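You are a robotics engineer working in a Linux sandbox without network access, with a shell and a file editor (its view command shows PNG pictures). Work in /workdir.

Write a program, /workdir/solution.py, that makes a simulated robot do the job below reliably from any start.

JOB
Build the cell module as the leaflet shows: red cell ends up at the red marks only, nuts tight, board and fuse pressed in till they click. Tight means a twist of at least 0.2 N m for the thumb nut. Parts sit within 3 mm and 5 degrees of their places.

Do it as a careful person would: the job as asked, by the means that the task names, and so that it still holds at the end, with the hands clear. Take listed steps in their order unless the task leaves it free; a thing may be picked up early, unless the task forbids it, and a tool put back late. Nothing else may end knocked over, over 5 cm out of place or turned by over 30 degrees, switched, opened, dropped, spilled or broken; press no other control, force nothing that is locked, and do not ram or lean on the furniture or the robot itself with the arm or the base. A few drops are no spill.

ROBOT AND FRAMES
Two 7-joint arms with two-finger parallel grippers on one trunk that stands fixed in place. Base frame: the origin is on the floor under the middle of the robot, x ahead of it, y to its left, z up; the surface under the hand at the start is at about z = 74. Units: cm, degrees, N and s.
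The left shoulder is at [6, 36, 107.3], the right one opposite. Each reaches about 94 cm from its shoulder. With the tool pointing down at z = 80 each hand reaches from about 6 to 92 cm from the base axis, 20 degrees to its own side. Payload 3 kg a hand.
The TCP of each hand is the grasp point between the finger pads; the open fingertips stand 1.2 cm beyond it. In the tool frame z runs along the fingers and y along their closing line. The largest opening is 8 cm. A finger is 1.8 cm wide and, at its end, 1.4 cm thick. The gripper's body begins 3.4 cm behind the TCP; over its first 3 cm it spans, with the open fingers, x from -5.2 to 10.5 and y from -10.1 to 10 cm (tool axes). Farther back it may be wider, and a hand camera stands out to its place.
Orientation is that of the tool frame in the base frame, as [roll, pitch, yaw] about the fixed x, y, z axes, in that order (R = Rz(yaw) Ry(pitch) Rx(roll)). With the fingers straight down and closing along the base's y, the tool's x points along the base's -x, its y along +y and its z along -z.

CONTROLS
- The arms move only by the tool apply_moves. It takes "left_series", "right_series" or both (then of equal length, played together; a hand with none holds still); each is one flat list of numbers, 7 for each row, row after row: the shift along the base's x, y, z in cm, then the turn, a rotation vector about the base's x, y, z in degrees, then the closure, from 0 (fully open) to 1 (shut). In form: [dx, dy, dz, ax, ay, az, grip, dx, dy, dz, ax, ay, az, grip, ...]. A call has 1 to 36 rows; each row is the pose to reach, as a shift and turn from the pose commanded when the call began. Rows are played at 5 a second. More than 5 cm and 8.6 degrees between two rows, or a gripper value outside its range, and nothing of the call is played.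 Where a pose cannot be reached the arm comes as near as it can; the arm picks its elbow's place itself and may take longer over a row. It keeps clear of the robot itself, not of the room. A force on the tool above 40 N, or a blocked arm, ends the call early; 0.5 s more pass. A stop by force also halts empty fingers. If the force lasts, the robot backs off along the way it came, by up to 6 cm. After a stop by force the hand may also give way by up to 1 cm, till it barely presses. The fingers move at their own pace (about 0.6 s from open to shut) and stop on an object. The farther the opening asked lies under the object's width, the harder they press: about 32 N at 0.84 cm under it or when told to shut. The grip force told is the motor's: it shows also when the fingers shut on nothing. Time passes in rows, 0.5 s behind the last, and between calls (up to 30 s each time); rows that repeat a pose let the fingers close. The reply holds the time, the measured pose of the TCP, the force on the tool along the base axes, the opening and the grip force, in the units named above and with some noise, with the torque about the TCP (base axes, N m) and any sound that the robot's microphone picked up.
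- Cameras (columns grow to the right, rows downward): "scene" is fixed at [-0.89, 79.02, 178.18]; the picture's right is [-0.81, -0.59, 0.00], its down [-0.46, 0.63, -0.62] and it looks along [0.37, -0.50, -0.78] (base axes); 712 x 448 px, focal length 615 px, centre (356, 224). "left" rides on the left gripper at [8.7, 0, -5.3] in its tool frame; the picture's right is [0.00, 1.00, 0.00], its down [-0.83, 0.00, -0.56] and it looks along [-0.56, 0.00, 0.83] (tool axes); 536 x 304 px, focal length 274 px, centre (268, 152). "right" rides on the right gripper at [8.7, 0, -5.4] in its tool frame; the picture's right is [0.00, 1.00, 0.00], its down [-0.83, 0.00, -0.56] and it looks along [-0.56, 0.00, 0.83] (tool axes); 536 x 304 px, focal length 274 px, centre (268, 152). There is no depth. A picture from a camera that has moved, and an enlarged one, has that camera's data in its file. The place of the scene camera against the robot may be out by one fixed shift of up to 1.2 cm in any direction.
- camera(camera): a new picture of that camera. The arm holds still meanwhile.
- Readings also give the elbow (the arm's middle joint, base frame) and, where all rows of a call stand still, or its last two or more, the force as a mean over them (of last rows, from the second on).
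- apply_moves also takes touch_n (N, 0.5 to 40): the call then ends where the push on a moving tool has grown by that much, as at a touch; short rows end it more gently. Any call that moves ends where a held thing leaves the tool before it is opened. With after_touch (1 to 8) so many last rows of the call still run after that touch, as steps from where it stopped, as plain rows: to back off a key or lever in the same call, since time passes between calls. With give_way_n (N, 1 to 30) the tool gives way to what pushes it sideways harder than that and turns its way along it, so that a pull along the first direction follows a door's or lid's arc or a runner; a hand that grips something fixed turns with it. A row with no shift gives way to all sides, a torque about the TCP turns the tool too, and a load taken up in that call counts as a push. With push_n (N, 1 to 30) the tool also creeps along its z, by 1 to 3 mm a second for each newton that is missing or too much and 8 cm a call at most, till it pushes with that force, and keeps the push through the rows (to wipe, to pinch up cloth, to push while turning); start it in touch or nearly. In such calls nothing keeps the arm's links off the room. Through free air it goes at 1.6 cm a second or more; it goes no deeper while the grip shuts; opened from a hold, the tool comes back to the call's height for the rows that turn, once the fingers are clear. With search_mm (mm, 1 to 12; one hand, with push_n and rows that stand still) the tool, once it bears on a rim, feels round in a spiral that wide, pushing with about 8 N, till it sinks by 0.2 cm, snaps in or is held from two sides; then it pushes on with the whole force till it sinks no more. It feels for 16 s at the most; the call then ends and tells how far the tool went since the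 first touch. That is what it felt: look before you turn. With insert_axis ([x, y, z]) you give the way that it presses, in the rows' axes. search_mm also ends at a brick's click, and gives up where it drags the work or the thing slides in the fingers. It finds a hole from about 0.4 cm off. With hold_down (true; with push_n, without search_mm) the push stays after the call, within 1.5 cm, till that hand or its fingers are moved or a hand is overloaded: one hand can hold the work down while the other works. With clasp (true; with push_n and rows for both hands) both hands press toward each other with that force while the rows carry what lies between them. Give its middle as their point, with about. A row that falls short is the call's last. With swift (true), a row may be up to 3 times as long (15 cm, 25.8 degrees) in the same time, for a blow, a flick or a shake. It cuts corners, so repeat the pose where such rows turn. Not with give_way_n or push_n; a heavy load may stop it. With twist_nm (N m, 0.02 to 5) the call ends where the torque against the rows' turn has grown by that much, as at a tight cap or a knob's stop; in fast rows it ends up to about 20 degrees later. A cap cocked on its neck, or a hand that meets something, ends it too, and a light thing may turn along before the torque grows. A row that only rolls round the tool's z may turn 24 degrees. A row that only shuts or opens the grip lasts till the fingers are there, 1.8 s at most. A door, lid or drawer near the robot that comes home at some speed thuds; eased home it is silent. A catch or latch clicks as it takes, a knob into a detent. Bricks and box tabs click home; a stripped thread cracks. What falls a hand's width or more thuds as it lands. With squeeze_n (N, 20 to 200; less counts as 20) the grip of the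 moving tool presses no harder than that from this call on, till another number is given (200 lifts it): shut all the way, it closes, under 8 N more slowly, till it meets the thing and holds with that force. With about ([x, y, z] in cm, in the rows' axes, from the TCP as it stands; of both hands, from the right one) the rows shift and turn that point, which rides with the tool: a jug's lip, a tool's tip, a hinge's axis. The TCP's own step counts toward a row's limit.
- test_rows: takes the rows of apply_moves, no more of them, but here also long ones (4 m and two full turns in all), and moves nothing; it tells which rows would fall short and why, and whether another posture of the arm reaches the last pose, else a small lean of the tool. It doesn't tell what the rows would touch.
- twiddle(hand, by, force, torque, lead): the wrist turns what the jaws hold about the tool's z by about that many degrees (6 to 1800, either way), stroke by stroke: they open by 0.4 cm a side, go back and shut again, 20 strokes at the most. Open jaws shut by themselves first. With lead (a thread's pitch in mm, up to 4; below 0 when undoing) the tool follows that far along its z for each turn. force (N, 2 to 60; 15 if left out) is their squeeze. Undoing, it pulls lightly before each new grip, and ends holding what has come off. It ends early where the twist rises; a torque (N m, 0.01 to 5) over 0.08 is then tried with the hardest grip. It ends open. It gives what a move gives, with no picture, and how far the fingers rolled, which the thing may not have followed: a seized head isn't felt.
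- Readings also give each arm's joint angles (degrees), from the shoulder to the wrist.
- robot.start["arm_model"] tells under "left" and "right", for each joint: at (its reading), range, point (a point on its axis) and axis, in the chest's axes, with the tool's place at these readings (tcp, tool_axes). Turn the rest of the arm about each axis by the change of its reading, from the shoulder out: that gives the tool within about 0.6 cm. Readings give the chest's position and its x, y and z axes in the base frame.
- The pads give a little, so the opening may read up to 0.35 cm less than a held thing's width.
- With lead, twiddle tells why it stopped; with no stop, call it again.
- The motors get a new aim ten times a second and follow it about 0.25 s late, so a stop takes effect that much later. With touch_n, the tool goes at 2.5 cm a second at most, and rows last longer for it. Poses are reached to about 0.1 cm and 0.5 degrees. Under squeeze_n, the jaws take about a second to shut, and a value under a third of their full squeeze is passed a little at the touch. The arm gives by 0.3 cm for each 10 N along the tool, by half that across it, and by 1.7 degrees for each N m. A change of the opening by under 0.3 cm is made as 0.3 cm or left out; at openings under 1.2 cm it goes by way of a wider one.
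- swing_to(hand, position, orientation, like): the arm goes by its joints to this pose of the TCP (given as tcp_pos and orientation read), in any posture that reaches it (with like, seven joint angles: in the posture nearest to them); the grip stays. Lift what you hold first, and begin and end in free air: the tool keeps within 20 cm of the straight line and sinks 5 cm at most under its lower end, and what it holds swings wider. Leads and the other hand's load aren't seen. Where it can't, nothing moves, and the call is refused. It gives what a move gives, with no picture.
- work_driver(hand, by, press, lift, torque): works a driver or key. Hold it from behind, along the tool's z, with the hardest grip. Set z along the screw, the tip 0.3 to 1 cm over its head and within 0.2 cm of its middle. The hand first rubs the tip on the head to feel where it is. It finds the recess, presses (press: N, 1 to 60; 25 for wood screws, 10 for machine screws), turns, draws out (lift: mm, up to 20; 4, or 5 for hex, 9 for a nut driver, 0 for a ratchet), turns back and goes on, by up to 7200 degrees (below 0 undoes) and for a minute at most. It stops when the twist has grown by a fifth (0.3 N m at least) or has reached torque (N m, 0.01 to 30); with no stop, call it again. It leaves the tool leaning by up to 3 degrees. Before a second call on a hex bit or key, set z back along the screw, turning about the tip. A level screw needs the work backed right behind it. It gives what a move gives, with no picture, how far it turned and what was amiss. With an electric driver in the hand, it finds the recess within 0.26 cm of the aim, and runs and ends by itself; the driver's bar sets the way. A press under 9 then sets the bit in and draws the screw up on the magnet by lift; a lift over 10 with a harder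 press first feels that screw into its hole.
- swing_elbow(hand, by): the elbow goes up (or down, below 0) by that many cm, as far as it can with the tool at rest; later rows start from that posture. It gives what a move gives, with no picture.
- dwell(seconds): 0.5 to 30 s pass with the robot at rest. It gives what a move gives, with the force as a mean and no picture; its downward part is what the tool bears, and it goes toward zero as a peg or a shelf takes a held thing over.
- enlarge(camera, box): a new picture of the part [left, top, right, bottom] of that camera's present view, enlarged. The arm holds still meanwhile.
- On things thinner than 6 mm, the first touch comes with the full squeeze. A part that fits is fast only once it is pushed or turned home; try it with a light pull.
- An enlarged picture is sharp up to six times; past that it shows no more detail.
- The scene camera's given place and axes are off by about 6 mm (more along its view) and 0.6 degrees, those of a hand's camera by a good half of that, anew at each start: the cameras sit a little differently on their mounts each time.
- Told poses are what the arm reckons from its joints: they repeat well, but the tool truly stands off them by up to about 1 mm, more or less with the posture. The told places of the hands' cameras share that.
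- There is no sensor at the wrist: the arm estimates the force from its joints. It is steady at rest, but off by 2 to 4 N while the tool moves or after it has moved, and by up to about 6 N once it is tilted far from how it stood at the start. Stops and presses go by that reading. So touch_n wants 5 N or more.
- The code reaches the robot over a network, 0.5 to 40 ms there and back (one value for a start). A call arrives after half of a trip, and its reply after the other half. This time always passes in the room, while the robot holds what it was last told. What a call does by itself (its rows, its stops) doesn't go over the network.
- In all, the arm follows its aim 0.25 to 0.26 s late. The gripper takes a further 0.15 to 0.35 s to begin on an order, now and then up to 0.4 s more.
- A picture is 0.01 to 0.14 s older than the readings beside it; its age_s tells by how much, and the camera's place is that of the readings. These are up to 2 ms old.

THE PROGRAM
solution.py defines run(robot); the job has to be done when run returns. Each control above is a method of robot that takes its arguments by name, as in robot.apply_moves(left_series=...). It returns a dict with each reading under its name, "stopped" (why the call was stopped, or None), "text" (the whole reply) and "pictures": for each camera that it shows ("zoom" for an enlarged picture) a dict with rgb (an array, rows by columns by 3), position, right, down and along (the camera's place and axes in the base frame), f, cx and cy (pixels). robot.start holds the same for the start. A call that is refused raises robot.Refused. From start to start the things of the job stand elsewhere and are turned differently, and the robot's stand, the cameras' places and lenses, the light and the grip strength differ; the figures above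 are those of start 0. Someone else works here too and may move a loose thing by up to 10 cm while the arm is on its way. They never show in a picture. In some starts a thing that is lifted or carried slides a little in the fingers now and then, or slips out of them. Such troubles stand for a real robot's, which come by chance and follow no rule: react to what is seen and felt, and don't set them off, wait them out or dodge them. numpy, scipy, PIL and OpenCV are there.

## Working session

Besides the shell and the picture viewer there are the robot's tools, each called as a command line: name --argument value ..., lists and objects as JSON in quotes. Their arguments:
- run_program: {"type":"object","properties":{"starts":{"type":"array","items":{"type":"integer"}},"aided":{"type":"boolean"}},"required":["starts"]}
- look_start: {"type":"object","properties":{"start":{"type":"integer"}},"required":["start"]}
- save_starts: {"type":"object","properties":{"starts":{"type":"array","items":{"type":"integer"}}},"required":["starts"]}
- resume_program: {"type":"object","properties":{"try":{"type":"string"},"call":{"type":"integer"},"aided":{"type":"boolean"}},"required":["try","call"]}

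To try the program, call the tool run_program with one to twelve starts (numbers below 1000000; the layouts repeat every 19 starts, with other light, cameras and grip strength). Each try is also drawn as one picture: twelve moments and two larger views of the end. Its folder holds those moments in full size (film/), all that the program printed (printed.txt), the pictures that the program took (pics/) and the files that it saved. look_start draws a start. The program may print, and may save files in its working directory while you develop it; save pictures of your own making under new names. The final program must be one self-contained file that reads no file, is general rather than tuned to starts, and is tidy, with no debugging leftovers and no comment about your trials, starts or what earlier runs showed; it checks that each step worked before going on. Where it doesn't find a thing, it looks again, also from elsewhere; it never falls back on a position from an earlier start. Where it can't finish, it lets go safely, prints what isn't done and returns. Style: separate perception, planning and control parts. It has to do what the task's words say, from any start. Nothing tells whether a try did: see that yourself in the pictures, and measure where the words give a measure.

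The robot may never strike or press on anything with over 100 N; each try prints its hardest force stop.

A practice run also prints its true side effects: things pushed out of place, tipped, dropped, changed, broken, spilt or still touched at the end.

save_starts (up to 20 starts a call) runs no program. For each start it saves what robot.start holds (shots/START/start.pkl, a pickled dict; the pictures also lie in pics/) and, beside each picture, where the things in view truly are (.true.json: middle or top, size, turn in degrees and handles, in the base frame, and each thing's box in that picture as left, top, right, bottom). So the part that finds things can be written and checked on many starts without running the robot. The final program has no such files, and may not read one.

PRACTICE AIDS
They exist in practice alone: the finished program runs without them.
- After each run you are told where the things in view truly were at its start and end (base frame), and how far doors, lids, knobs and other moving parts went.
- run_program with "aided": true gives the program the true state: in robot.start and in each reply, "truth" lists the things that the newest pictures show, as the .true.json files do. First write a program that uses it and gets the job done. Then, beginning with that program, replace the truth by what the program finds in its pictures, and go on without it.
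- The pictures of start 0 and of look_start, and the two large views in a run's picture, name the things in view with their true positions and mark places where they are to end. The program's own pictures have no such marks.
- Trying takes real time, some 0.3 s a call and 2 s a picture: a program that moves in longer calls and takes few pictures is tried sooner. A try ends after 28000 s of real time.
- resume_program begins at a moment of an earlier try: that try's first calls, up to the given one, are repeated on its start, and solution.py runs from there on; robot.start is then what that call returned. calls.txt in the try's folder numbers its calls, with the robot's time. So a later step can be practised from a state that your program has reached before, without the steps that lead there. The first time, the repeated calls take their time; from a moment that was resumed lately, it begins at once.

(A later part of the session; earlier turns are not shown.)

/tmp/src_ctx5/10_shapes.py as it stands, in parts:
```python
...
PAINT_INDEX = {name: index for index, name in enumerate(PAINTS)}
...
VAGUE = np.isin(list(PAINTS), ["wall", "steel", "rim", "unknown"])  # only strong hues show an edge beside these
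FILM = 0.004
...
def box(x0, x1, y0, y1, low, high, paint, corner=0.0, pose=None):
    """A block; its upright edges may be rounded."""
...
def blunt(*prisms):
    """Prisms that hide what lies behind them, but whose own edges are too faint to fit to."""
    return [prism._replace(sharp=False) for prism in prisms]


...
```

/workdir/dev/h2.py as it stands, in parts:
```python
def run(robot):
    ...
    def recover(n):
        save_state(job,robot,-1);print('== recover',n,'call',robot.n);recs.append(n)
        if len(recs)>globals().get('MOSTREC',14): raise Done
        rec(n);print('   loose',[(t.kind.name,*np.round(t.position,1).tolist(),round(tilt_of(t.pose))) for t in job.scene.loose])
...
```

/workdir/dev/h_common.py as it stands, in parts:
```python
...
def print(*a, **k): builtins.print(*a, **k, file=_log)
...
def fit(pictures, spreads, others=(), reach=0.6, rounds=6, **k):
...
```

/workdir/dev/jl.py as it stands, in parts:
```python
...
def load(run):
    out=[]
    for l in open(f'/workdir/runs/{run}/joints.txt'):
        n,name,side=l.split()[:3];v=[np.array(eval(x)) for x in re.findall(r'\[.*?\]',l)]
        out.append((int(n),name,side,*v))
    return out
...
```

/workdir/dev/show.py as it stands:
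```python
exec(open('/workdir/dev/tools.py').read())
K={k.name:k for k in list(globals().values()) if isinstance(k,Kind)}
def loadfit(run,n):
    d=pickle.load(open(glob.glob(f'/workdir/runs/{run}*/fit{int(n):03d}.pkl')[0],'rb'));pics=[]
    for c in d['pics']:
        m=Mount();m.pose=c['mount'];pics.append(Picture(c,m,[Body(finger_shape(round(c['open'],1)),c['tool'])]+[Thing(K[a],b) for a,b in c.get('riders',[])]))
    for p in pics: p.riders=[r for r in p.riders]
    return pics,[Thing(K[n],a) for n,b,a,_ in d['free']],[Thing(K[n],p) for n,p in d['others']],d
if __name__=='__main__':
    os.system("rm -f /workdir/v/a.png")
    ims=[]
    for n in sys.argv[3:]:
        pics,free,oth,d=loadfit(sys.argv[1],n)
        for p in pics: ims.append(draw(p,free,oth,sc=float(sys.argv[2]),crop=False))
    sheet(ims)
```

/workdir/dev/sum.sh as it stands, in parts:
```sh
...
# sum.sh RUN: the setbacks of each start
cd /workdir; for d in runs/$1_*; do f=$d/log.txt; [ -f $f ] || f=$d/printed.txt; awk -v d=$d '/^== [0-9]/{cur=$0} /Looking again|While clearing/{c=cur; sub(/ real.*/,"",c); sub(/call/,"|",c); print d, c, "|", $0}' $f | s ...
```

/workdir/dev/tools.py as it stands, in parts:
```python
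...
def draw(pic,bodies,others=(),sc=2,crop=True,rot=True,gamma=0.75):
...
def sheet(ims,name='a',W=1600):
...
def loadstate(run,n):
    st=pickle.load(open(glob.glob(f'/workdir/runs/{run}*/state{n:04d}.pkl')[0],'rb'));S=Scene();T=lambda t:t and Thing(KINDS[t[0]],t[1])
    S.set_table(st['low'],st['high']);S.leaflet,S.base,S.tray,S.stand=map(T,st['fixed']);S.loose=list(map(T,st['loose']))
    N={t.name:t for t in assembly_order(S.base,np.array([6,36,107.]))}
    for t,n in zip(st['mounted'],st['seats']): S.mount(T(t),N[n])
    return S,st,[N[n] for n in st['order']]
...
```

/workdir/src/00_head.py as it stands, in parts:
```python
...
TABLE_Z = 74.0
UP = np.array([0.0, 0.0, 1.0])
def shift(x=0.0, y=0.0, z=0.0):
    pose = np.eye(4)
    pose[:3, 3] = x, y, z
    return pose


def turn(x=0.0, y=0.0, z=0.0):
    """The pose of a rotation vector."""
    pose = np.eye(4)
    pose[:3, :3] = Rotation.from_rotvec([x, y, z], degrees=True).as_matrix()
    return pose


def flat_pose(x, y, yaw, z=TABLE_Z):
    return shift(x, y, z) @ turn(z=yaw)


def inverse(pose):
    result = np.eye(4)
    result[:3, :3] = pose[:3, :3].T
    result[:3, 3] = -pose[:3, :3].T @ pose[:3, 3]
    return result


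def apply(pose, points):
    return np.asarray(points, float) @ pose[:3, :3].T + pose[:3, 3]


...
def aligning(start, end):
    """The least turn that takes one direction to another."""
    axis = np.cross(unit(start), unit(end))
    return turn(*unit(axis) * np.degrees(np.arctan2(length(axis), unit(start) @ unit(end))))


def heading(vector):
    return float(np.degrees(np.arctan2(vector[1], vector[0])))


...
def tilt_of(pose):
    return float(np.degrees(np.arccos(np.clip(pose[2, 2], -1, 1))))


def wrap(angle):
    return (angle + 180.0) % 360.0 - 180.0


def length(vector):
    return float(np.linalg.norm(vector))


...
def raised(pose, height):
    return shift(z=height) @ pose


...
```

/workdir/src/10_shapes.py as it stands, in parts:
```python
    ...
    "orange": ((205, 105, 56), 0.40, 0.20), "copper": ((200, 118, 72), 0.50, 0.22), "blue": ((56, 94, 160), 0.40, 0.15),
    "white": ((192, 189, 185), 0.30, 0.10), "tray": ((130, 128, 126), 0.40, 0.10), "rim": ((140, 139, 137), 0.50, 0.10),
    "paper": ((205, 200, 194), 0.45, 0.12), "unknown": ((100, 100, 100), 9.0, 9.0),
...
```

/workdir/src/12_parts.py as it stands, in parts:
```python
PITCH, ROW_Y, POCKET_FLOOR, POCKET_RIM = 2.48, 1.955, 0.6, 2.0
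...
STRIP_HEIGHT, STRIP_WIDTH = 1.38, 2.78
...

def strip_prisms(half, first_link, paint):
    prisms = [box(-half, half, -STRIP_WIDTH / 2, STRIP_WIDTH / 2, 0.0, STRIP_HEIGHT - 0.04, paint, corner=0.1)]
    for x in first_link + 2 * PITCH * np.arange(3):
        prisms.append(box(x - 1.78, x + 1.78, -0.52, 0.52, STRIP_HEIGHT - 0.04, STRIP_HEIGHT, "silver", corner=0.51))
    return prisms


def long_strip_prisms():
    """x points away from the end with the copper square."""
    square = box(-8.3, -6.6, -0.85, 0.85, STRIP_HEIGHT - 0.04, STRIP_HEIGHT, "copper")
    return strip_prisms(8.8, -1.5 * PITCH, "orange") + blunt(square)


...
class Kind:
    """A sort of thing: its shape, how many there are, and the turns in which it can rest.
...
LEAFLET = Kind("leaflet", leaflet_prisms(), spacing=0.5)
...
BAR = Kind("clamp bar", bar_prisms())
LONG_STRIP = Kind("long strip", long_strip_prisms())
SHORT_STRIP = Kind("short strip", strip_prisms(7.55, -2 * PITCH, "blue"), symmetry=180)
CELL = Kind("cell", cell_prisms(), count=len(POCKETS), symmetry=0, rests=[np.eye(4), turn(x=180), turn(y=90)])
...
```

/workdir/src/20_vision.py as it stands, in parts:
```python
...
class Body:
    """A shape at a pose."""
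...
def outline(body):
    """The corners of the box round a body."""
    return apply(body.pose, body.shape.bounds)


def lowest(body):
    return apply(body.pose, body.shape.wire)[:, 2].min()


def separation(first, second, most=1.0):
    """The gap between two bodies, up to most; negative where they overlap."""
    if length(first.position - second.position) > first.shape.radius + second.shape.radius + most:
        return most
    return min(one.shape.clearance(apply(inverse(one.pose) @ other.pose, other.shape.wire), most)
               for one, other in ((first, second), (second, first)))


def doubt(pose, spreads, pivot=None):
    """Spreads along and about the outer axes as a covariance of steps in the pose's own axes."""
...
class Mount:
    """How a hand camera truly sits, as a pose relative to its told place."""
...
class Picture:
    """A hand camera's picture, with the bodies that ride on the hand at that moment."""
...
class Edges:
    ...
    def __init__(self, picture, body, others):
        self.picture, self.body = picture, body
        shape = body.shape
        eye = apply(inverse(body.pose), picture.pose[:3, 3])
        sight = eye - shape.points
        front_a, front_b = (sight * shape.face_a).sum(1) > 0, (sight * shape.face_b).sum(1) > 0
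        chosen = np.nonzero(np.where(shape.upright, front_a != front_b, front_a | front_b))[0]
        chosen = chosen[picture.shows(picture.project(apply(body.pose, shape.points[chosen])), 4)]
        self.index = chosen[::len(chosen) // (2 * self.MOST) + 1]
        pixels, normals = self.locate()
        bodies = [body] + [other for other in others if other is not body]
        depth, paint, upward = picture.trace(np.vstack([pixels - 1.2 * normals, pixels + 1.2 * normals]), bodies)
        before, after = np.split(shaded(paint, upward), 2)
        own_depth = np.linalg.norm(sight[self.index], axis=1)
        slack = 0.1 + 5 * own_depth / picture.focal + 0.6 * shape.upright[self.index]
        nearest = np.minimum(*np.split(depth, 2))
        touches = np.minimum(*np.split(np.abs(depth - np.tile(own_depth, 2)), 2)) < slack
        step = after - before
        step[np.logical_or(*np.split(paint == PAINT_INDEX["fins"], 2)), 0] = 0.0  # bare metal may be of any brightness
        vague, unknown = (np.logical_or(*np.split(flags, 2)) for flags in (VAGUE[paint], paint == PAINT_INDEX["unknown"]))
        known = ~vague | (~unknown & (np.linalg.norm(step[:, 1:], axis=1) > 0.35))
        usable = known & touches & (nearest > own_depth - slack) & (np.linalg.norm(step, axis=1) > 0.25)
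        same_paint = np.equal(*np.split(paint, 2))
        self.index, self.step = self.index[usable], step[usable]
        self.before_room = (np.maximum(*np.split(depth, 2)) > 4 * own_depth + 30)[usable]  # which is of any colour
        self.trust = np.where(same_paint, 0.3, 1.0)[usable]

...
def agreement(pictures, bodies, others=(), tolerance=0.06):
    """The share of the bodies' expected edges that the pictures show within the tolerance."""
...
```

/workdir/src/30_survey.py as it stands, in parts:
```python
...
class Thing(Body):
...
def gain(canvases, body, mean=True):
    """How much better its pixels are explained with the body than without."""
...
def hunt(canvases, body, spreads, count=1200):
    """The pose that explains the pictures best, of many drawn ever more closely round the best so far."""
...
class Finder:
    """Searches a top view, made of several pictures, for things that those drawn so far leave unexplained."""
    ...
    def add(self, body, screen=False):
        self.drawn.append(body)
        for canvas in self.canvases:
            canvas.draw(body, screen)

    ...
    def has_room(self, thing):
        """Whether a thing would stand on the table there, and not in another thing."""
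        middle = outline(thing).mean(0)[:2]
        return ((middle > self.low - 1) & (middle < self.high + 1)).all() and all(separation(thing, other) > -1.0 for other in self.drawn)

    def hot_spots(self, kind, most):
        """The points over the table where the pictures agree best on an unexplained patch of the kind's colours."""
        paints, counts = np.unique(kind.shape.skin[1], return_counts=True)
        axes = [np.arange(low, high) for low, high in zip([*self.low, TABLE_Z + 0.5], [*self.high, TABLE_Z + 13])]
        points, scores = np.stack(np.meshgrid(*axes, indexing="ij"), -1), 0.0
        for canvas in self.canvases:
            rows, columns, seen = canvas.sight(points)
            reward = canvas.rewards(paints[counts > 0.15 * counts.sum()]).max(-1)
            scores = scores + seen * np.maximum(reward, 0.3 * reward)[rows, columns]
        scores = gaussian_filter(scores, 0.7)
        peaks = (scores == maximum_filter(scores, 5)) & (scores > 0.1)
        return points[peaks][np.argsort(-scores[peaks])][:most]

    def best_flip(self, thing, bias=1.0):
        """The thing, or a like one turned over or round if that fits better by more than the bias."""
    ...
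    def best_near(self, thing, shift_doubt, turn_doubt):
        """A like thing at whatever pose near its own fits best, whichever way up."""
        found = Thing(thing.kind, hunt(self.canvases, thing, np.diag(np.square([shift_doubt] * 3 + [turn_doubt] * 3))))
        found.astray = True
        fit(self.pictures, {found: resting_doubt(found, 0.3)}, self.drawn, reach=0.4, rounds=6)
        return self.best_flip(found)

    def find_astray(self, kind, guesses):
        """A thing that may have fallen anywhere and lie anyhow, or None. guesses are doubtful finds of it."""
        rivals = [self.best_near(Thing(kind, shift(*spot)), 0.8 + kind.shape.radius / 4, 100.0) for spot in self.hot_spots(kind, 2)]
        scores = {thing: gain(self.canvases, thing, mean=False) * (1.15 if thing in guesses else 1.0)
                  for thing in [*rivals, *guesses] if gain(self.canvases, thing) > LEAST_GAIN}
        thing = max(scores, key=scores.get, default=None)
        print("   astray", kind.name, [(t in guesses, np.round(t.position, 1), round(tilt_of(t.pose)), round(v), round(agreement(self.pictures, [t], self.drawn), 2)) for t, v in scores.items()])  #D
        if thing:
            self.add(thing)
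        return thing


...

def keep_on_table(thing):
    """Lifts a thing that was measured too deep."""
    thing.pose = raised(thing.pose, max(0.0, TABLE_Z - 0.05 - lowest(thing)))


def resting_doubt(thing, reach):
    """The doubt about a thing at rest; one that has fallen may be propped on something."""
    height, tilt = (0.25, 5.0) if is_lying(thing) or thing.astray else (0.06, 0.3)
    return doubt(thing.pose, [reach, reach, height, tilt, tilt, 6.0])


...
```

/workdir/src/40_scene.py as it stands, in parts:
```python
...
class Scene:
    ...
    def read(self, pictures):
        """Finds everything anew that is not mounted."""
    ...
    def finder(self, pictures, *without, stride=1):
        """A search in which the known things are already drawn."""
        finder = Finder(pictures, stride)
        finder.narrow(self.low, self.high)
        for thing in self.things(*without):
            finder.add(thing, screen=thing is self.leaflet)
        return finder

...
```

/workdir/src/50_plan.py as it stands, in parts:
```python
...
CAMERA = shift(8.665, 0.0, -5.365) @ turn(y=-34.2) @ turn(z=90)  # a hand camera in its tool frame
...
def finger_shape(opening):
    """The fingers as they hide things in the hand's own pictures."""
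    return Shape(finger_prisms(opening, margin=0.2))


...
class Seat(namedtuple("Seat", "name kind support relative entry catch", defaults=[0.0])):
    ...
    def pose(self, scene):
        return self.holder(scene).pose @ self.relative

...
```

```bash
cd /workdir; cat >> dev/tools.py <<'E'
def piclist(run):
    d=glob.glob(f'/workdir/runs/{run}')[0]
    calls=[int(l.split()[0]) for l in open(d+'/calls.txt') if l.split()[-1] in('camera','enlarge')]
    files=sorted((f for f in glob.glob(d+'/pics/*.png') if not os.path.basename(f).startswith('000')),key=lambda f:int(os.path.basename(f).split('_')[0]))
    assert len(calls)==len(files),(len(calls),len(files));return list(zip(calls,files))
def picsafter(run,n,st,upto):
    out=[]
    for c,f in piclist(run):
        if n<c<=upto:
            a=st['arms'][int('right' in f)];m=Mount();m.pose=a['mount'];d=json.load(open(f[:-4]+'.json'));d['rgb']=cv2.imread(f)[...,::-1].copy()
            p=Picture(d,m);p.riders=[Body(finger_shape(8.),p.told@inverse(CAMERA))];out.append(p)
    return out
E
cat > dev/t_99.py <<'E'
import sys;sys.argv=['x'];__name__='x'
exec(open('/workdir/dev/show.py').read())
ims=[]
for run,n,true in (('084_start99',72,None),('084_start99',73,1),('084_start99',74,1),('083_start85',94,1),('083_start85',99,0)):
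    pics,free,oth,d=loadfit(run,n);t=free[0];oth=[o for o in oth if o.kind is not t.kind]
    mid=outline(t).mean(0)
    if true is not None:
        if (run,n)==('084_start99',74): mid=[57.2,-25.9]
        t.pose=flat_pose(mid[0],mid[1],heading(t.pose[:3,0]))@(shift(z=1.38)@turn(x=180) if true else np.eye(4))
    s=fit(pics,{t:doubt(t.pose,[.6,.6,.06,.3,.3,5])},oth,0.8,8)
    print(run,n,s,t.position)
    ims+=[draw(p,[t],oth,sc=2,crop=True,rot=False) for p in pics[:3]]
sheet(ims,W=1700)
E
python3 dev/t_99.py
```

```text
084_start99 72 0.5622775800711743 [ 53.96  -27.791  73.987]
084_start99 73 0.3014503396364971 [ 58.01  -26.36   75.383]
084_start99 74 0.45644421803362195 [ 57.369 -26.048  75.349]
083_start85 94 0.7168874172185431 [ 41.421 -45.117  75.266]
083_start85 99 0.434517661640157 [ 52.673 -21.197  74.1  ]
```

View /workdir/v/a.png

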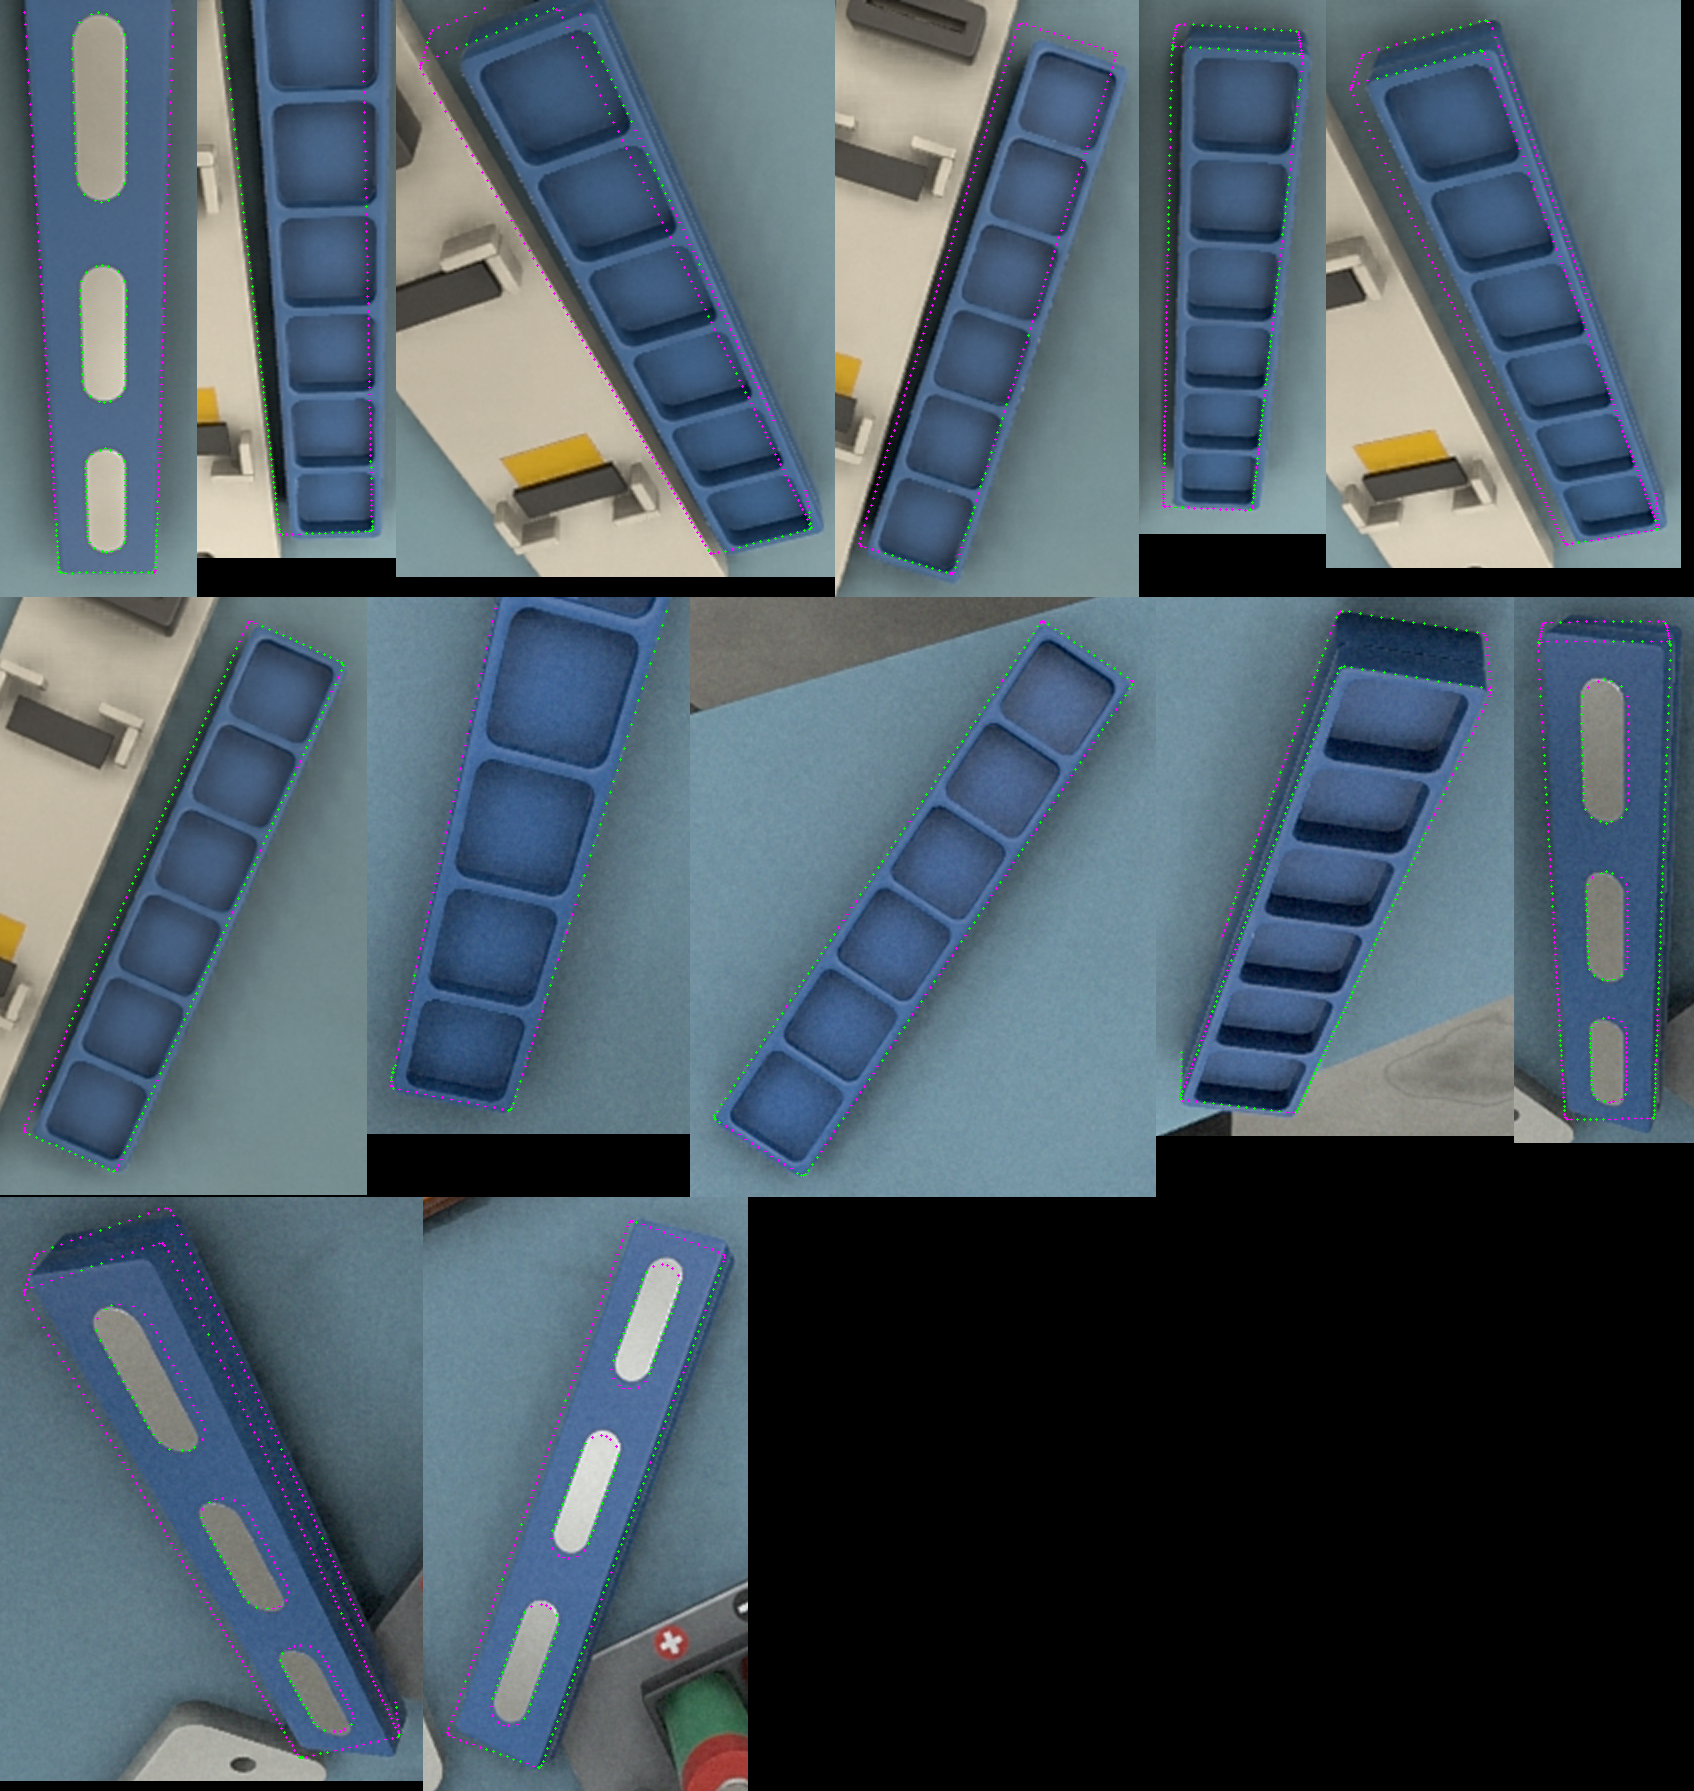

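```bash
cd /workdir; cp -r src src_bak_084; python3 - <<'E'
import sys;sys.path.insert(0,'/workdir/dev');from ed import *
sub('12','''def strip_prisms(half, first_link, paint):
    prisms = [box(-half, half, -STRIP_WIDTH / 2, STRIP_WIDTH / 2, 0.0, STRIP_HEIGHT - 0.04, paint, corner=0.1)]
''','''def strip_prisms(half, first_link, paint, depth=0.6, inner=1.15, rib=0.11, end=0.2):
    """A strip has a socket for each cell in its underside."""
    outer = STRIP_WIDTH / 2
    ribs = np.linspace(rib - half, half - rib, round(2 * half / PITCH) + 1)[1:-1]
    prisms = [box(-half, half, -outer, outer, depth, STRIP_HEIGHT - 0.04, paint, corner=0.1),
              *blunt(box(end - half, half - end, -inner, inner, depth - FILM, depth, "dim " + paint)),
              *(box(-half, half, low, high, 0.0, depth, paint) for low, high in ((-outer, -inner), (inner, outer))),
              *(box(low, high, -inner, inner, 0.0, depth, paint)
                for low, high in [(-half, end - half), (half - end, half), *zip(ribs - rib, ribs + rib)])]
''')
sub('10','''    "white": ((192''','''    "dim orange": ((160, 80, 42), 0.45, 0.20), "dim blue": ((42, 72, 124), 0.45, 0.15),
    "white": ((192''')
sub('20','''        vague, unknown =''','''        step[np.isin(np.split(paint, 2), [PAINT_INDEX["table"]]).any(0) & np.isin(np.split(paint, 2), [PAINT_INDEX["blue"]]).any(0), 0] = 0.0
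        vague, unknown =''')
E
cat >> dev/t_99.py <<'E'
E
sed -i 's/sheet(ims,W=1700)/sheet([i for k,i in enumerate(ims) if k<10],W=1900)/' dev/t_99.py; python3 dev/t_99.py
```

```text
084_start99 72 0.9288256227758007 [ 53.964 -27.79   73.983]
084_start99 73 0.6447352623364149 [ 57.611 -26.08   75.332]
084_start99 74 0.6443533192951345 [ 57.153 -26.022  75.322]
083_start85 94 0.7603698150924537 [ 41.468 -45.135  75.371]
083_start85 99 0.4578102490224326 [ 52.707 -21.201  73.993]
```

View /workdir/v/a.png

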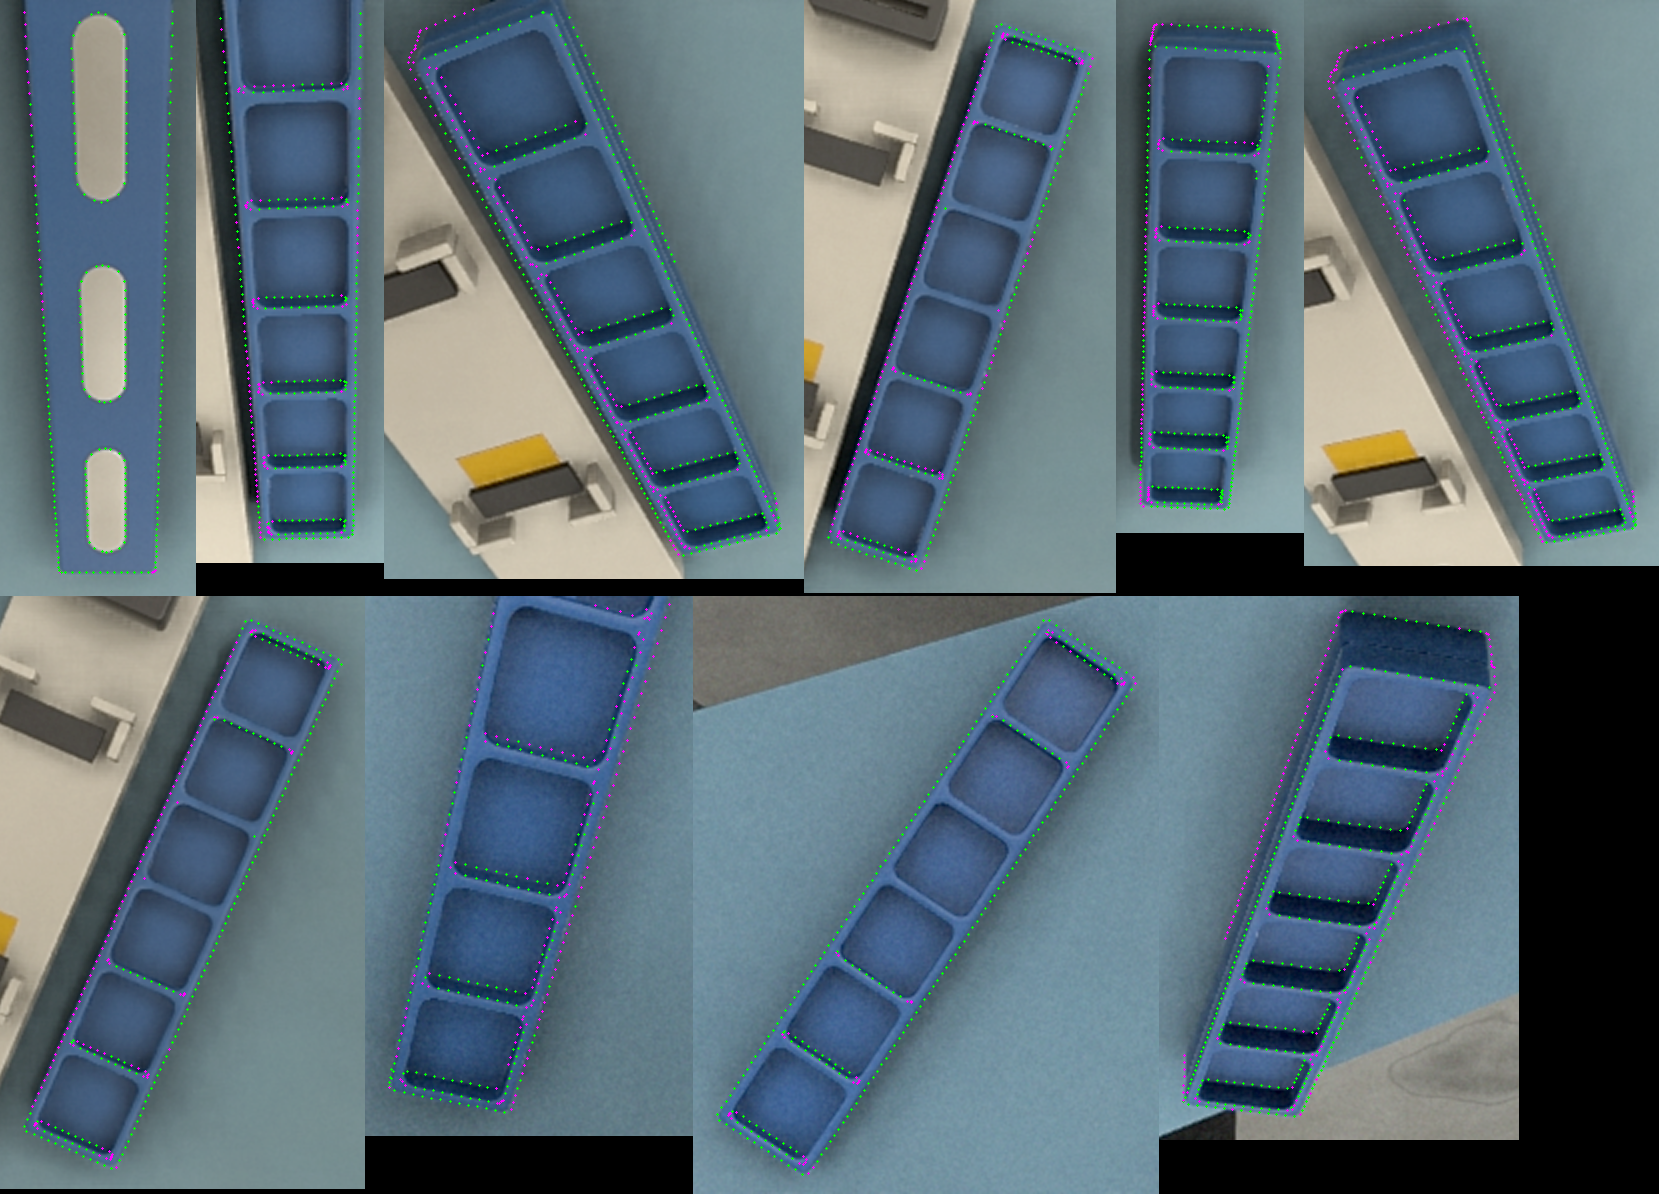

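```bash
cd /workdir; cat > dev/t_99b.py <<'E'
import sys;sys.argv=['x'];__name__='x'
exec(open('/workdir/dev/show.py').read())
def flat_rivals(thing):
    middle=(thing.shape.low+thing.shape.high)/2
    for axis,sense in itertools.product(np.argsort(-np.abs(thing.pose[2,:3]))[:2],(1,-1)):
        up=sense*thing.pose[:3,axis]
        half=turn(*180*thing.pose[:3,0]) if up[2]<0 and axis!=0 else turn(*180*thing.pose[:3,1]) if up[2]<0 else np.eye(4)
        p=aligning(half[:3,:3]@up,UP)@half@shift(*-thing.position)@thing.pose@shift(*middle);p[:3,3]=0
        p=shift(*apply(thing.pose,middle))@p@shift(*-middle)
        r=Thing(thing.kind,p);r.pose=raised(p,TABLE_Z-lowest(r));yield r
def table(F,t):
    rows=[t]+list(flat_rivals(t))
    for r in rows[1:]: fit(F.pictures,{r:doubt(r.pose,[.5,.5,.1,2,2,5])},F.drawn,0.6,6)
    for r in rows: print('    tilt %3.0f gain %6.0f agree %.2f low %.2f sep %.2f'%(tilt_of(r.pose),gain(F.canvases,r,mean=False),agreement(F.pictures,[r],F.drawn),lowest(r)-74,min(separation(r,o) for o in F.drawn)),outline(r).mean(0))
for run,sn,upto in (('084_start99',556,583),('084_start99',599,626),('084_start99',642,666)):
    S,st,_=loadstate(run,upto);pics=picsafter(run,sn,st,upto)
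    S.loose=[t for t in S.loose if t.kind is not SHORT_STRIP]
    F=S.finder(pics);t=F.best_near(Thing(SHORT_STRIP,shift(*F.hot_spots(SHORT_STRIP,1)[0])),0.8+SHORT_STRIP.shape.radius/4,100.)
    print(run,sn,len(pics));table(F,t)
for run,n,sn in (('084_start99',73,583),('084_start99',74,626),('083_start85',94,None),('083_start85',99,None)):
    pics,free,oth,d=loadfit(run,n);t=free[0];oth=[o for o in oth if o.kind is not t.kind]
    F=Finder(pics)
    for o in oth: F.add(o,screen=o.kind is LEAFLET)
    t=F.best_near(t,1.0,15.);print(run,n);table(F,t)
E
time python3 dev/t_99b.py
```

```text
084_start99 556 6
    tilt 155 gain   4134 agree 0.85 low -0.45 sep 0.20 [ 57.897 -26.214  75.   ]
    tilt   2 gain   2690 agree 0.56 low -0.17 sep 0.37 [ 57.752 -26.206  74.666]
    tilt 178 gain   4295 agree 0.75 low -0.12 sep 0.38 [ 57.743 -26.179  74.634]
    tilt  89 gain   2015 agree 0.35 low -0.10 sep 0.43 [ 58.459 -26.195  75.409]
    tilt  94 gain   1792 agree 0.49 low -0.25 sep 0.30 [ 58.546 -26.13   75.267]
084_start99 599 6
    tilt 143 gain   4186 agree 0.68 low -0.90 sep 0.86 [ 57.341 -26.169  74.525]
    tilt   3 gain   2818 agree 0.63 low -0.16 sep 1.00 [ 57.213 -26.162  74.671]
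    tilt 179 gain   4558 agree 0.83 low -0.14 sep 1.00 [ 57.214 -26.131  74.612]
    tilt  88 gain   2444 agree 0.31 low -0.25 sep 1.00 [ 57.552 -26.069  75.428]
    tilt  93 gain   2326 agree 0.36 low -0.26 sep 1.00 [ 57.6   -26.056  75.284]
084_start99 642 4
    tilt 137 gain   3436 agree 0.80 low -0.67 sep 0.85 [ 57.199 -26.072  76.139]
    tilt   1 gain   2168 agree 0.69 low -0.18 sep 1.00 [ 57.218 -26.167  74.679]
    tilt 180 gain   3584 agree 0.86 low -0.08 sep 1.00 [ 57.217 -26.126  74.624]
    tilt  90 gain   1610 agree 0.29 low -0.10 sep 0.99 [ 57.128 -26.274  75.395]
    tilt  91 gain   1777 agree 0.26 low -0.02 sep 1.00 [ 57.101 -26.232  75.38 ]
084_start99 73
    tilt 140 gain  34215 agree 0.60 low -0.73 sep 0.34 [ 57.689 -26.035  74.729]
    tilt   0 gain  20413 agree 0.43 low -0.03 sep 0.53 [ 57.612 -26.085  74.662]
    tilt 180 gain  36526 agree 0.66 low -0.03 sep 0.53 [ 57.61  -26.08   74.661]
    tilt  90 gain  16419 agree 0.12 low -0.06 sep 1.00 [ 57.801 -26.05   75.403]
    tilt  90 gain  15763 agree 0.11 low -0.02 sep 1.00 [ 57.789 -26.041  75.401]
084_start99 74
    tilt 113 gain  21286 agree 0.36 low -0.17 sep 1.00 [ 56.795 -28.087  75.521]
    tilt  87 gain  12845 agree 0.32 low -0.06 sep 1.00 [ 56.478 -27.778  75.376]
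    tilt  91 gain  12059 agree 0.37 low -0.09 sep 1.00 [ 56.409 -27.716  75.327]
    tilt   1 gain  12788 agree 0.34 low -0.21 sep 1.00 [ 57.111 -28.219  74.591]
    tilt 178 gain  24731 agree 0.48 low -0.37 sep 1.00 [ 57.111 -28.126  74.591]
083_start85 94
    tilt 121 gain  24344 agree 0.32 low -0.54 sep 1.00 [ 41.803 -45.641  76.594]
    tilt  90 gain  15647 agree 0.10 low -0.25 sep 1.00 [ 41.645 -45.391  75.431]
    tilt  90 gain  15448 agree 0.08 low -0.05 sep 1.00 [ 41.667 -45.41   75.378]
    tilt   0 gain  20730 agree 0.44 low -0.16 sep 1.00 [ 41.517 -45.207  74.563]
    tilt 178 gain  34432 agree 0.74 low -0.02 sep 1.00 [ 41.48  -45.131  74.711]
083_start85 99
    tilt  21 gain  36007 agree 0.81 low -0.17 sep -0.11 [ 52.725 -20.972  74.98 ]
    tilt   4 gain  32372 agree 0.49 low 0.02 sep -0.15 [ 52.635 -21.096  74.834]
    tilt 177 gain  20718 agree 0.40 low -0.32 sep -0.36 [ 52.78  -21.129  74.539]
    tilt  91 gain  10297 agree 0.14 low -0.50 sep -0.28 [ 52.812 -21.12   75.465]
    tilt  87 gain  10000 agree 0.21 low -0.01 sep -0.16 [ 52.787 -21.092  75.437]
real	0m28.154s
user	0m38.612s
sys	0m1.227s
```

```bash
cd /workdir; python3 - <<'E'
import sys;sys.path.insert(0,'/workdir/dev');from ed import *
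cut('12','def strip_prisms(','    for x in first_link','''def strip_prisms(cells, first_link, paint):
    """A strip has a socket for each cell in its underside, and three links on top."""
    ribs, depth, inner, outer = (np.arange(cells + 1) - cells / 2) * PITCH, 0.6, 1.15, STRIP_WIDTH / 2
    half = ribs[-1] + 0.115
    prisms = [box(-half, half, -outer, outer, depth, STRIP_HEIGHT - 0.04, paint, corner=0.1),
              *blunt(box(ribs[0], ribs[-1], -inner, inner, depth - FILM, depth, "dim " + paint)),
              box(-half, half, -outer, -inner, 0.0, depth, paint), box(-half, half, inner, outer, 0.0, depth, paint),
              *(box(x - 0.115, x + 0.115, -inner, inner, 0.0, depth, paint) for x in ribs)]
''')
sub('12','strip_prisms(8.8, ','strip_prisms(7, ')
sub('12','strip_prisms(7.55, ','strip_prisms(6, ')
cut('20','        step[np.logical_or(*np.split(paint == PAINT_INDEX["fins"]','        known = ','''        fins, blue, table, unknown = ((paint == PAINT_INDEX[name]).reshape(2, -1).any(0) for name in ("fins", "blue", "table", "unknown"))
        step[fins | (blue & table), 0] = 0.0  # bare metal may be of any brightness, and the table darker than blue in a shadow
        vague = VAGUE[paint].reshape(2, -1).any(0)
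''')
cut('30','        found = Thing(thing.kind, hunt(','    def find_astray','''        found = Thing(thing.kind, hunt(self.canvases, thing, np.diag(np.square([shift_doubt] * 3 + [turn_doubt] * 3))))
        rivals = [found, *(laid_flat(found, axis) for axis in np.argsort(np.abs(found.pose[2, :3]))[1:])]
        for rival in rivals:
            rival.astray = True
            fit(self.pictures, {rival: resting_doubt(rival, 0.3)}, self.drawn, reach=0.4, rounds=6)
            keep_on_table(rival)
        self.flats = [(round(tilt_of(r.pose)), round(gain(self.canvases, r, mean=False))) for r in rivals]  #D
        return self.best_flip(max(rivals, key=lambda one: gain(self.canvases, one, mean=False)))

''')
sub('30','''def keep_on_table(thing):''','''def laid_flat(thing, axis):
    """A like thing that lies on the table under the thing's middle, with that axis turned upright."""
    middle = shift(*outline(thing).mean(0))
    pose = middle @ aligning(thing.pose[:3, axis], UP * np.copysign(1.0, thing.pose[2, axis])) @ inverse(middle) @ thing.pose
    return Thing(thing.kind, raised(pose, TABLE_Z - lowest(Body(thing.shape, pose))))


def keep_on_table(thing):''')
E
sed -n '/^class Edges/,/def locate/p' src/20_vision.py | tail -16; cat src/00_head.py | sed -n 1,98p | grep -n "def aligning" -A8
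cat > dev/t_astray.py <<'E'
# t_astray.py RUNGLOB...: repeats the surveys in which something was astray
import sys,re;A=sys.argv[1:];sys.argv=['x'];__name__='x'
exec(open('/workdir/dev/show.py').read())
import builtins
for g in A:
  for d in sorted(glob.glob('/workdir/runs/'+g)):
    L=open(d+'/log.txt').read().split('\n');run=os.path.basename(d)
    for i,l in enumerate(L):
        if l.startswith('== recover'):
            j=next((k for k in range(i+1,len(L)) if L[k].startswith('==')),None)
            if not j or not any('astray' in x for x in L[i:j]): continue
            n,upto=(int(re.search(r'call (\d+)',L[k]).group(1)) for k in(i,j))
            try: S,st,_=loadstate(run,n);pics=picsafter(run,n,st,upto)
            except Exception as e: builtins.print(run,n,'skip',repr(e));continue
            pics=[p for p in pics if p.focal<400][:6]
            if any(a['load'] for a in st['arms']) or len(pics)<4: continue
            S2,_,_=loadstate(run,upto);print=lambda *a,**k:None
            t0=time.time();S.read(pics);print=builtins.print
            f=lambda t:'%s %s %d%s'%(t.kind.name,np.round(outline(t).mean(0),1),tilt_of(t.pose),'*' if t.astray else '')
            same=lambda a,b:a.kind is b.kind and length(a.position-b.position)<.4 and abs(tilt_of(a.pose)-tilt_of(b.pose))<6
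            print(run,n,'%.0fs'%(time.time()-t0),'NEW',[f(t) for t in S.loose if not any(same(t,o) for o in S2.loose)],'OLD',[f(t) for t in S2.loose if not any(same(t,o) for o in S.loose)],'astray',[f(t) for t in S.loose if t.astray],flush=True)
E
(python3 dev/t_astray.py '084_*' > /tmp/a1.txt 2>&1 &  python3 dev/t_astray.py '083_*' '075_*' '070_*' > /tmp/a2.txt 2>&1; wait); cat /tmp/a1.txt /tmp/a2.txt | sed 's/  */ /g'
```

```text
        own_depth = np.linalg.norm(sight[self.index], axis=1)
        slack = 0.1 + 5 * own_depth / picture.focal + 0.6 * shape.upright[self.index]
        nearest = np.minimum(*np.split(depth, 2))
        touches = np.minimum(*np.split(np.abs(depth - np.tile(own_depth, 2)), 2)) < slack
        step = after - before
        fins, blue, table, unknown = ((paint == PAINT_INDEX[name]).reshape(2, -1).any(0) for name in ("fins", "blue", "table", "unknown"))
        step[fins | (blue & table), 0] = 0.0  # bare metal may be of any brightness, and the table darker than blue in a shadow
        vague = VAGUE[paint].reshape(2, -1).any(0)
        known = ~vague | (~unknown & (np.linalg.norm(step[:, 1:], axis=1) > 0.35))
        usable = known & touches & (nearest > own_depth - slack) & (np.linalg.norm(step, axis=1) > 0.25)
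        same_paint = np.equal(*np.split(paint, 2))
        self.index, self.step = self.index[usable], step[usable]
        self.before_room = (np.maximum(*np.split(depth, 2)) > 4 * own_depth + 30)[usable]  # which is of any colour
        self.trust = np.where(same_paint, 0.3, 1.0)[usable]

    def locate(self):
60:def aligning(start, end):
61-    """The least turn that takes one direction to another."""
62-    axis = np.cross(unit(start), unit(end))
63-    return turn(*unit(axis) * np.degrees(np.arctan2(length(axis), unit(start) @ unit(end))))
64-
65-
66-def heading(vector):
67-    return float(np.degrees(np.arctan2(vector[1], vector[0])))
68-
084_start99 556 18s NEW ['short strip [ 57.7 -26.2 74.7] 0'] OLD ['short strip [ 58.1 -26.3 75.6] 143'] astray []
084_start99 599 19s NEW ['short strip [ 57.2 -26.2 74.7] 0'] OLD ['short strip [ 57.1 -26.2 75.5] 115'] astray []
084_start99 642 20s NEW ['short strip [ 56.9 -26.1 76.7] 120*'] OLD ['short strip [ 57. -25.9 76.8] 103'] astray ['short strip [ 56.9 -26.1 76.7] 120*']
084_start99 676 19s NEW ['short strip [ 57.1 -26.3 75.6] 122'] OLD ['short strip [ 57.6 -26.2 75.7] 141'] astray []
084_start99 703 19s NEW ['short strip [ 57.3 -26.1 75.7] 141'] OLD ['short strip [ 57.3 -26.2 75. ] 164'] astray []
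084_start99 740 16s NEW ['short strip [ 57.4 -26.2 75.4] 148'] OLD ['short strip [ 57.1 -25.9 76.6] 104'] astray []
084_start99 774 20s NEW ['short strip [ 57. -26.3 75.5] 121', 'fuse [ 68.8 -42.9 74.6] 91'] OLD ['fuse [ 68.8 -43. 74.7] 98', 'short strip [ 57.7 -26.1 75.7] 145'] astray []
/workdir/src/30_survey.py:227: RuntimeWarning: invalid value encountered in scalar divide
 self.ratios = [gain(self.canvases, rival, mean=False) / gain(self.canvases, thing, mean=False) for rival in rivals] #D
083_start81 72 24s NEW [] OLD [] astray []
083_start85 598 18s NEW ['short strip [ 41.5 -45. 74.7] 0'] OLD ['short strip [ 41.5 -45. 75.6] 121'] astray []
083_start85 640 17s NEW [] OLD [] astray []
083_start85 667 27s NEW [] OLD [] astray ['short strip [ 41.3 -45. 75.3] 151*']
083_start85 707 27s NEW [] OLD [] astray ['short strip [ 41.3 -45. 75.4] 150*']
083_start85 744 20s NEW ['short strip [ 41.1 -45.2 75.6] 125'] OLD ['short strip [ 41.5 -44.9 75.5] 143'] astray []
075_start76 71 19s NEW [] OLD [] astray []
070_start64 191 15s NEW [] OLD [] astray []
070_start64 523 14s NEW ['nut [46.8 -2.3 74.7] 0'] OLD ['nut [46.8 -2.2 74.8] 16'] astray []
070_start65 769 19s NEW ['board [35.6 -4.5 84.6] 41*'] OLD ['board [35.1 -4.7 82.1] 12'] astray ['board [35.6 -4.5 84.6] 41*']
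070_start65 806 19s NEW ['board [35. -5.4 89.2] 12*'] OLD ['board [34.7 -5.7 90. ] 6'] astray ['board [35. -5.4 89.2] 12*']
070_start65 839 20s NEW [] OLD [] astray ['board [ 70.8 -39.5 74.7] 179*']
```

```bash
cd /workdir; python3 - <<'E'
import sys;sys.path.insert(0,'/workdir/dev');from ed import *
sub('30','''        scores = {thing: gain(self.canvases, thing, mean=False) * (1.15 if thing in guesses else 1.0)
''','''        scores = {thing: gain(self.canvases, thing, mean=False) * (1.15 if thing in guesses else 1.0 if self.is_borne(thing) else 0.3)
''')
sub('30','''    def hot_spots(self''','''    def is_borne(self, thing):
        """Whether a thing would rest on the table or on another thing there."""
        return self.has_room(thing) and (lowest(thing) < TABLE_Z + 0.6 or any(separation(thing, other) < 0.6 for other in self.drawn))

    def hot_spots(self''')
sub('12','''LONG_STRIP = Kind("long strip", long_strip_prisms())
SHORT_STRIP = Kind("short strip", strip_prisms(6, -2 * PITCH, "blue"), symmetry=180)''','''LONG_STRIP = Kind("long strip", long_strip_prisms(), rests=[np.eye(4), turn(x=180)])
SHORT_STRIP = Kind("short strip", strip_prisms(6, -2 * PITCH, "blue"), symmetry=180, rests=[np.eye(4), turn(x=180)])''')
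E
grep -n "rests" src/*.py | cut -c1-170
python3 - <<'E'
s=open('/workdir/dev/t_astray.py').read()
s=s.replace("            t0=time.time();S.read","            for t in S.loose: t.astray=abs(wrap(4*tilt_of(t.pose)))>40 or lowest(t)>75\n            t0=time.time();S.read")
open('/workdir/dev/t_astray.py','w').write(s)
E
(python3 dev/t_astray.py '084_*' > /tmp/a1.txt 2>&1 &  python3 dev/t_astray.py '083_start85' '070_start65' > /tmp/a2.txt 2>&1; wait); cat /tmp/a1.txt /tmp/a2.txt | sed 's/  */ /g' | grep -v -e Warn -e ratios
```

```text
src/12_parts.py:123:    def __init__(self, name, prisms, count=1, symmetry=360, rests=(np.eye(4),), spacing=0.2):
src/12_parts.py:126:        self.rests = [raised(rest, -apply(rest, self.shape.wire)[:, 2].min()) for rest in rests]
src/12_parts.py:133:LONG_STRIP = Kind("long strip", long_strip_prisms(), rests=[np.eye(4), turn(x=180)])
src/12_parts.py:134:SHORT_STRIP = Kind("short strip", strip_prisms(6, -2 * PITCH, "blue"), symmetry=180, rests=[np.eye(4), turn(x=180)])
src/12_parts.py:135:CELL = Kind("cell", cell_prisms(), count=len(POCKETS), symmetry=0, rests=[np.eye(4), turn(x=180), turn(y=90)])
src/12_parts.py:138:FUSE = Kind("fuse", fuse_prisms(), symmetry=180, rests=[turn(x=90)], spacing=0.1)
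src/30_survey.py:176:        poses = [raised(pose, floor(pose)) for rest in kind.rests for pose in self.candidates(kind, rest, 2 * count + 3)]
src/50_plan.py:315:    One that has to be turned or pressed home rests catch cm above it until then."""
src/50_plan.py:479:        """Poses on free parts of the table in which the thing rests in that way."""
src/50_plan.py:491:        """(grips, goals, seat) for putting the thing elsewhere as it rests."""
src/50_plan.py:500:            return righting_grips(thing, end), self.table_goals(thing, CELL.rests[int(end < 0)]), None
src/70_job.py:351:        """Takes a fresh, centred grip on the nut that rests on its stud, and turns it most of the way down."""
084_start99 556 20s NEW ['short strip [ 57.7 -26.2 74.7] 179'] OLD ['short strip [ 58.1 -26.3 75.6] 143'] astray []
084_start99 599 21s NEW ['short strip [ 57.2 -26.1 74.6] 179'] OLD ['short strip [ 57.1 -26.2 75.5] 115'] astray []
084_start99 642 17s NEW ['short strip [ 57.2 -26.1 74.6] 179'] OLD ['short strip [ 57. -25.9 76.8] 103'] astray []
084_start99 676 20s NEW ['short strip [ 57.2 -26.1 74.6] 179'] OLD ['short strip [ 57.6 -26.2 75.7] 141'] astray []
084_start99 703 20s NEW ['short strip [ 57.2 -26.1 74.6] 179'] OLD ['short strip [ 57.3 -26.2 75. ] 164'] astray []
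084_start99 740 17s NEW ['short strip [ 57.2 -26.1 74.6] 179'] OLD ['short strip [ 57.1 -25.9 76.6] 104'] astray []
084_start99 774 19s NEW ['short strip [ 57.2 -26.2 74.6] 179', 'fuse [ 68.8 -42.9 74.6] 91'] OLD ['fuse [ 68.8 -43. 74.7] 98', 'short strip [ 57.7 -26.1 75.7] 145'] astray []
083_start85 598 20s NEW ['short strip [ 41.5 -44.9 74.6] 179'] OLD ['short strip [ 41.5 -45. 75.6] 121'] astray []
083_start85 640 21s NEW ['short strip [ 41.3 -44.9 74.7] 179'] OLD ['short strip [ 41.5 -44.9 75.5] 128'] astray []
083_start85 667 20s NEW ['short strip [ 41.3 -44.9 74.6] 179'] OLD ['short strip [ 41.4 -45. 75.2] 152'] astray []
083_start85 707 20s NEW ['short strip [ 41.4 -44.9 74.7] 179'] OLD ['short strip [ 41.5 -45. 75.3] 150'] astray []
083_start85 744 20s NEW ['short strip [ 41.3 -44.9 74.6] 179'] OLD ['short strip [ 41.5 -44.9 75.5] 143'] astray []
070_start65 769 26s NEW ['board [ 70.8 -39.5 74.7] 178*'] OLD ['board [35.1 -4.7 82.1] 12'] astray ['board [ 70.8 -39.5 74.7] 178*']
070_start65 806 20s NEW ['board [ 70.8 -39.5 74.7] 178*'] OLD ['board [34.7 -5.7 90. ] 6'] astray ['board [ 70.8 -39.5 74.7] 178*']
070_start65 839 19s NEW [] OLD [] astray ['board [ 70.8 -39.5 74.7] 179*']
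```

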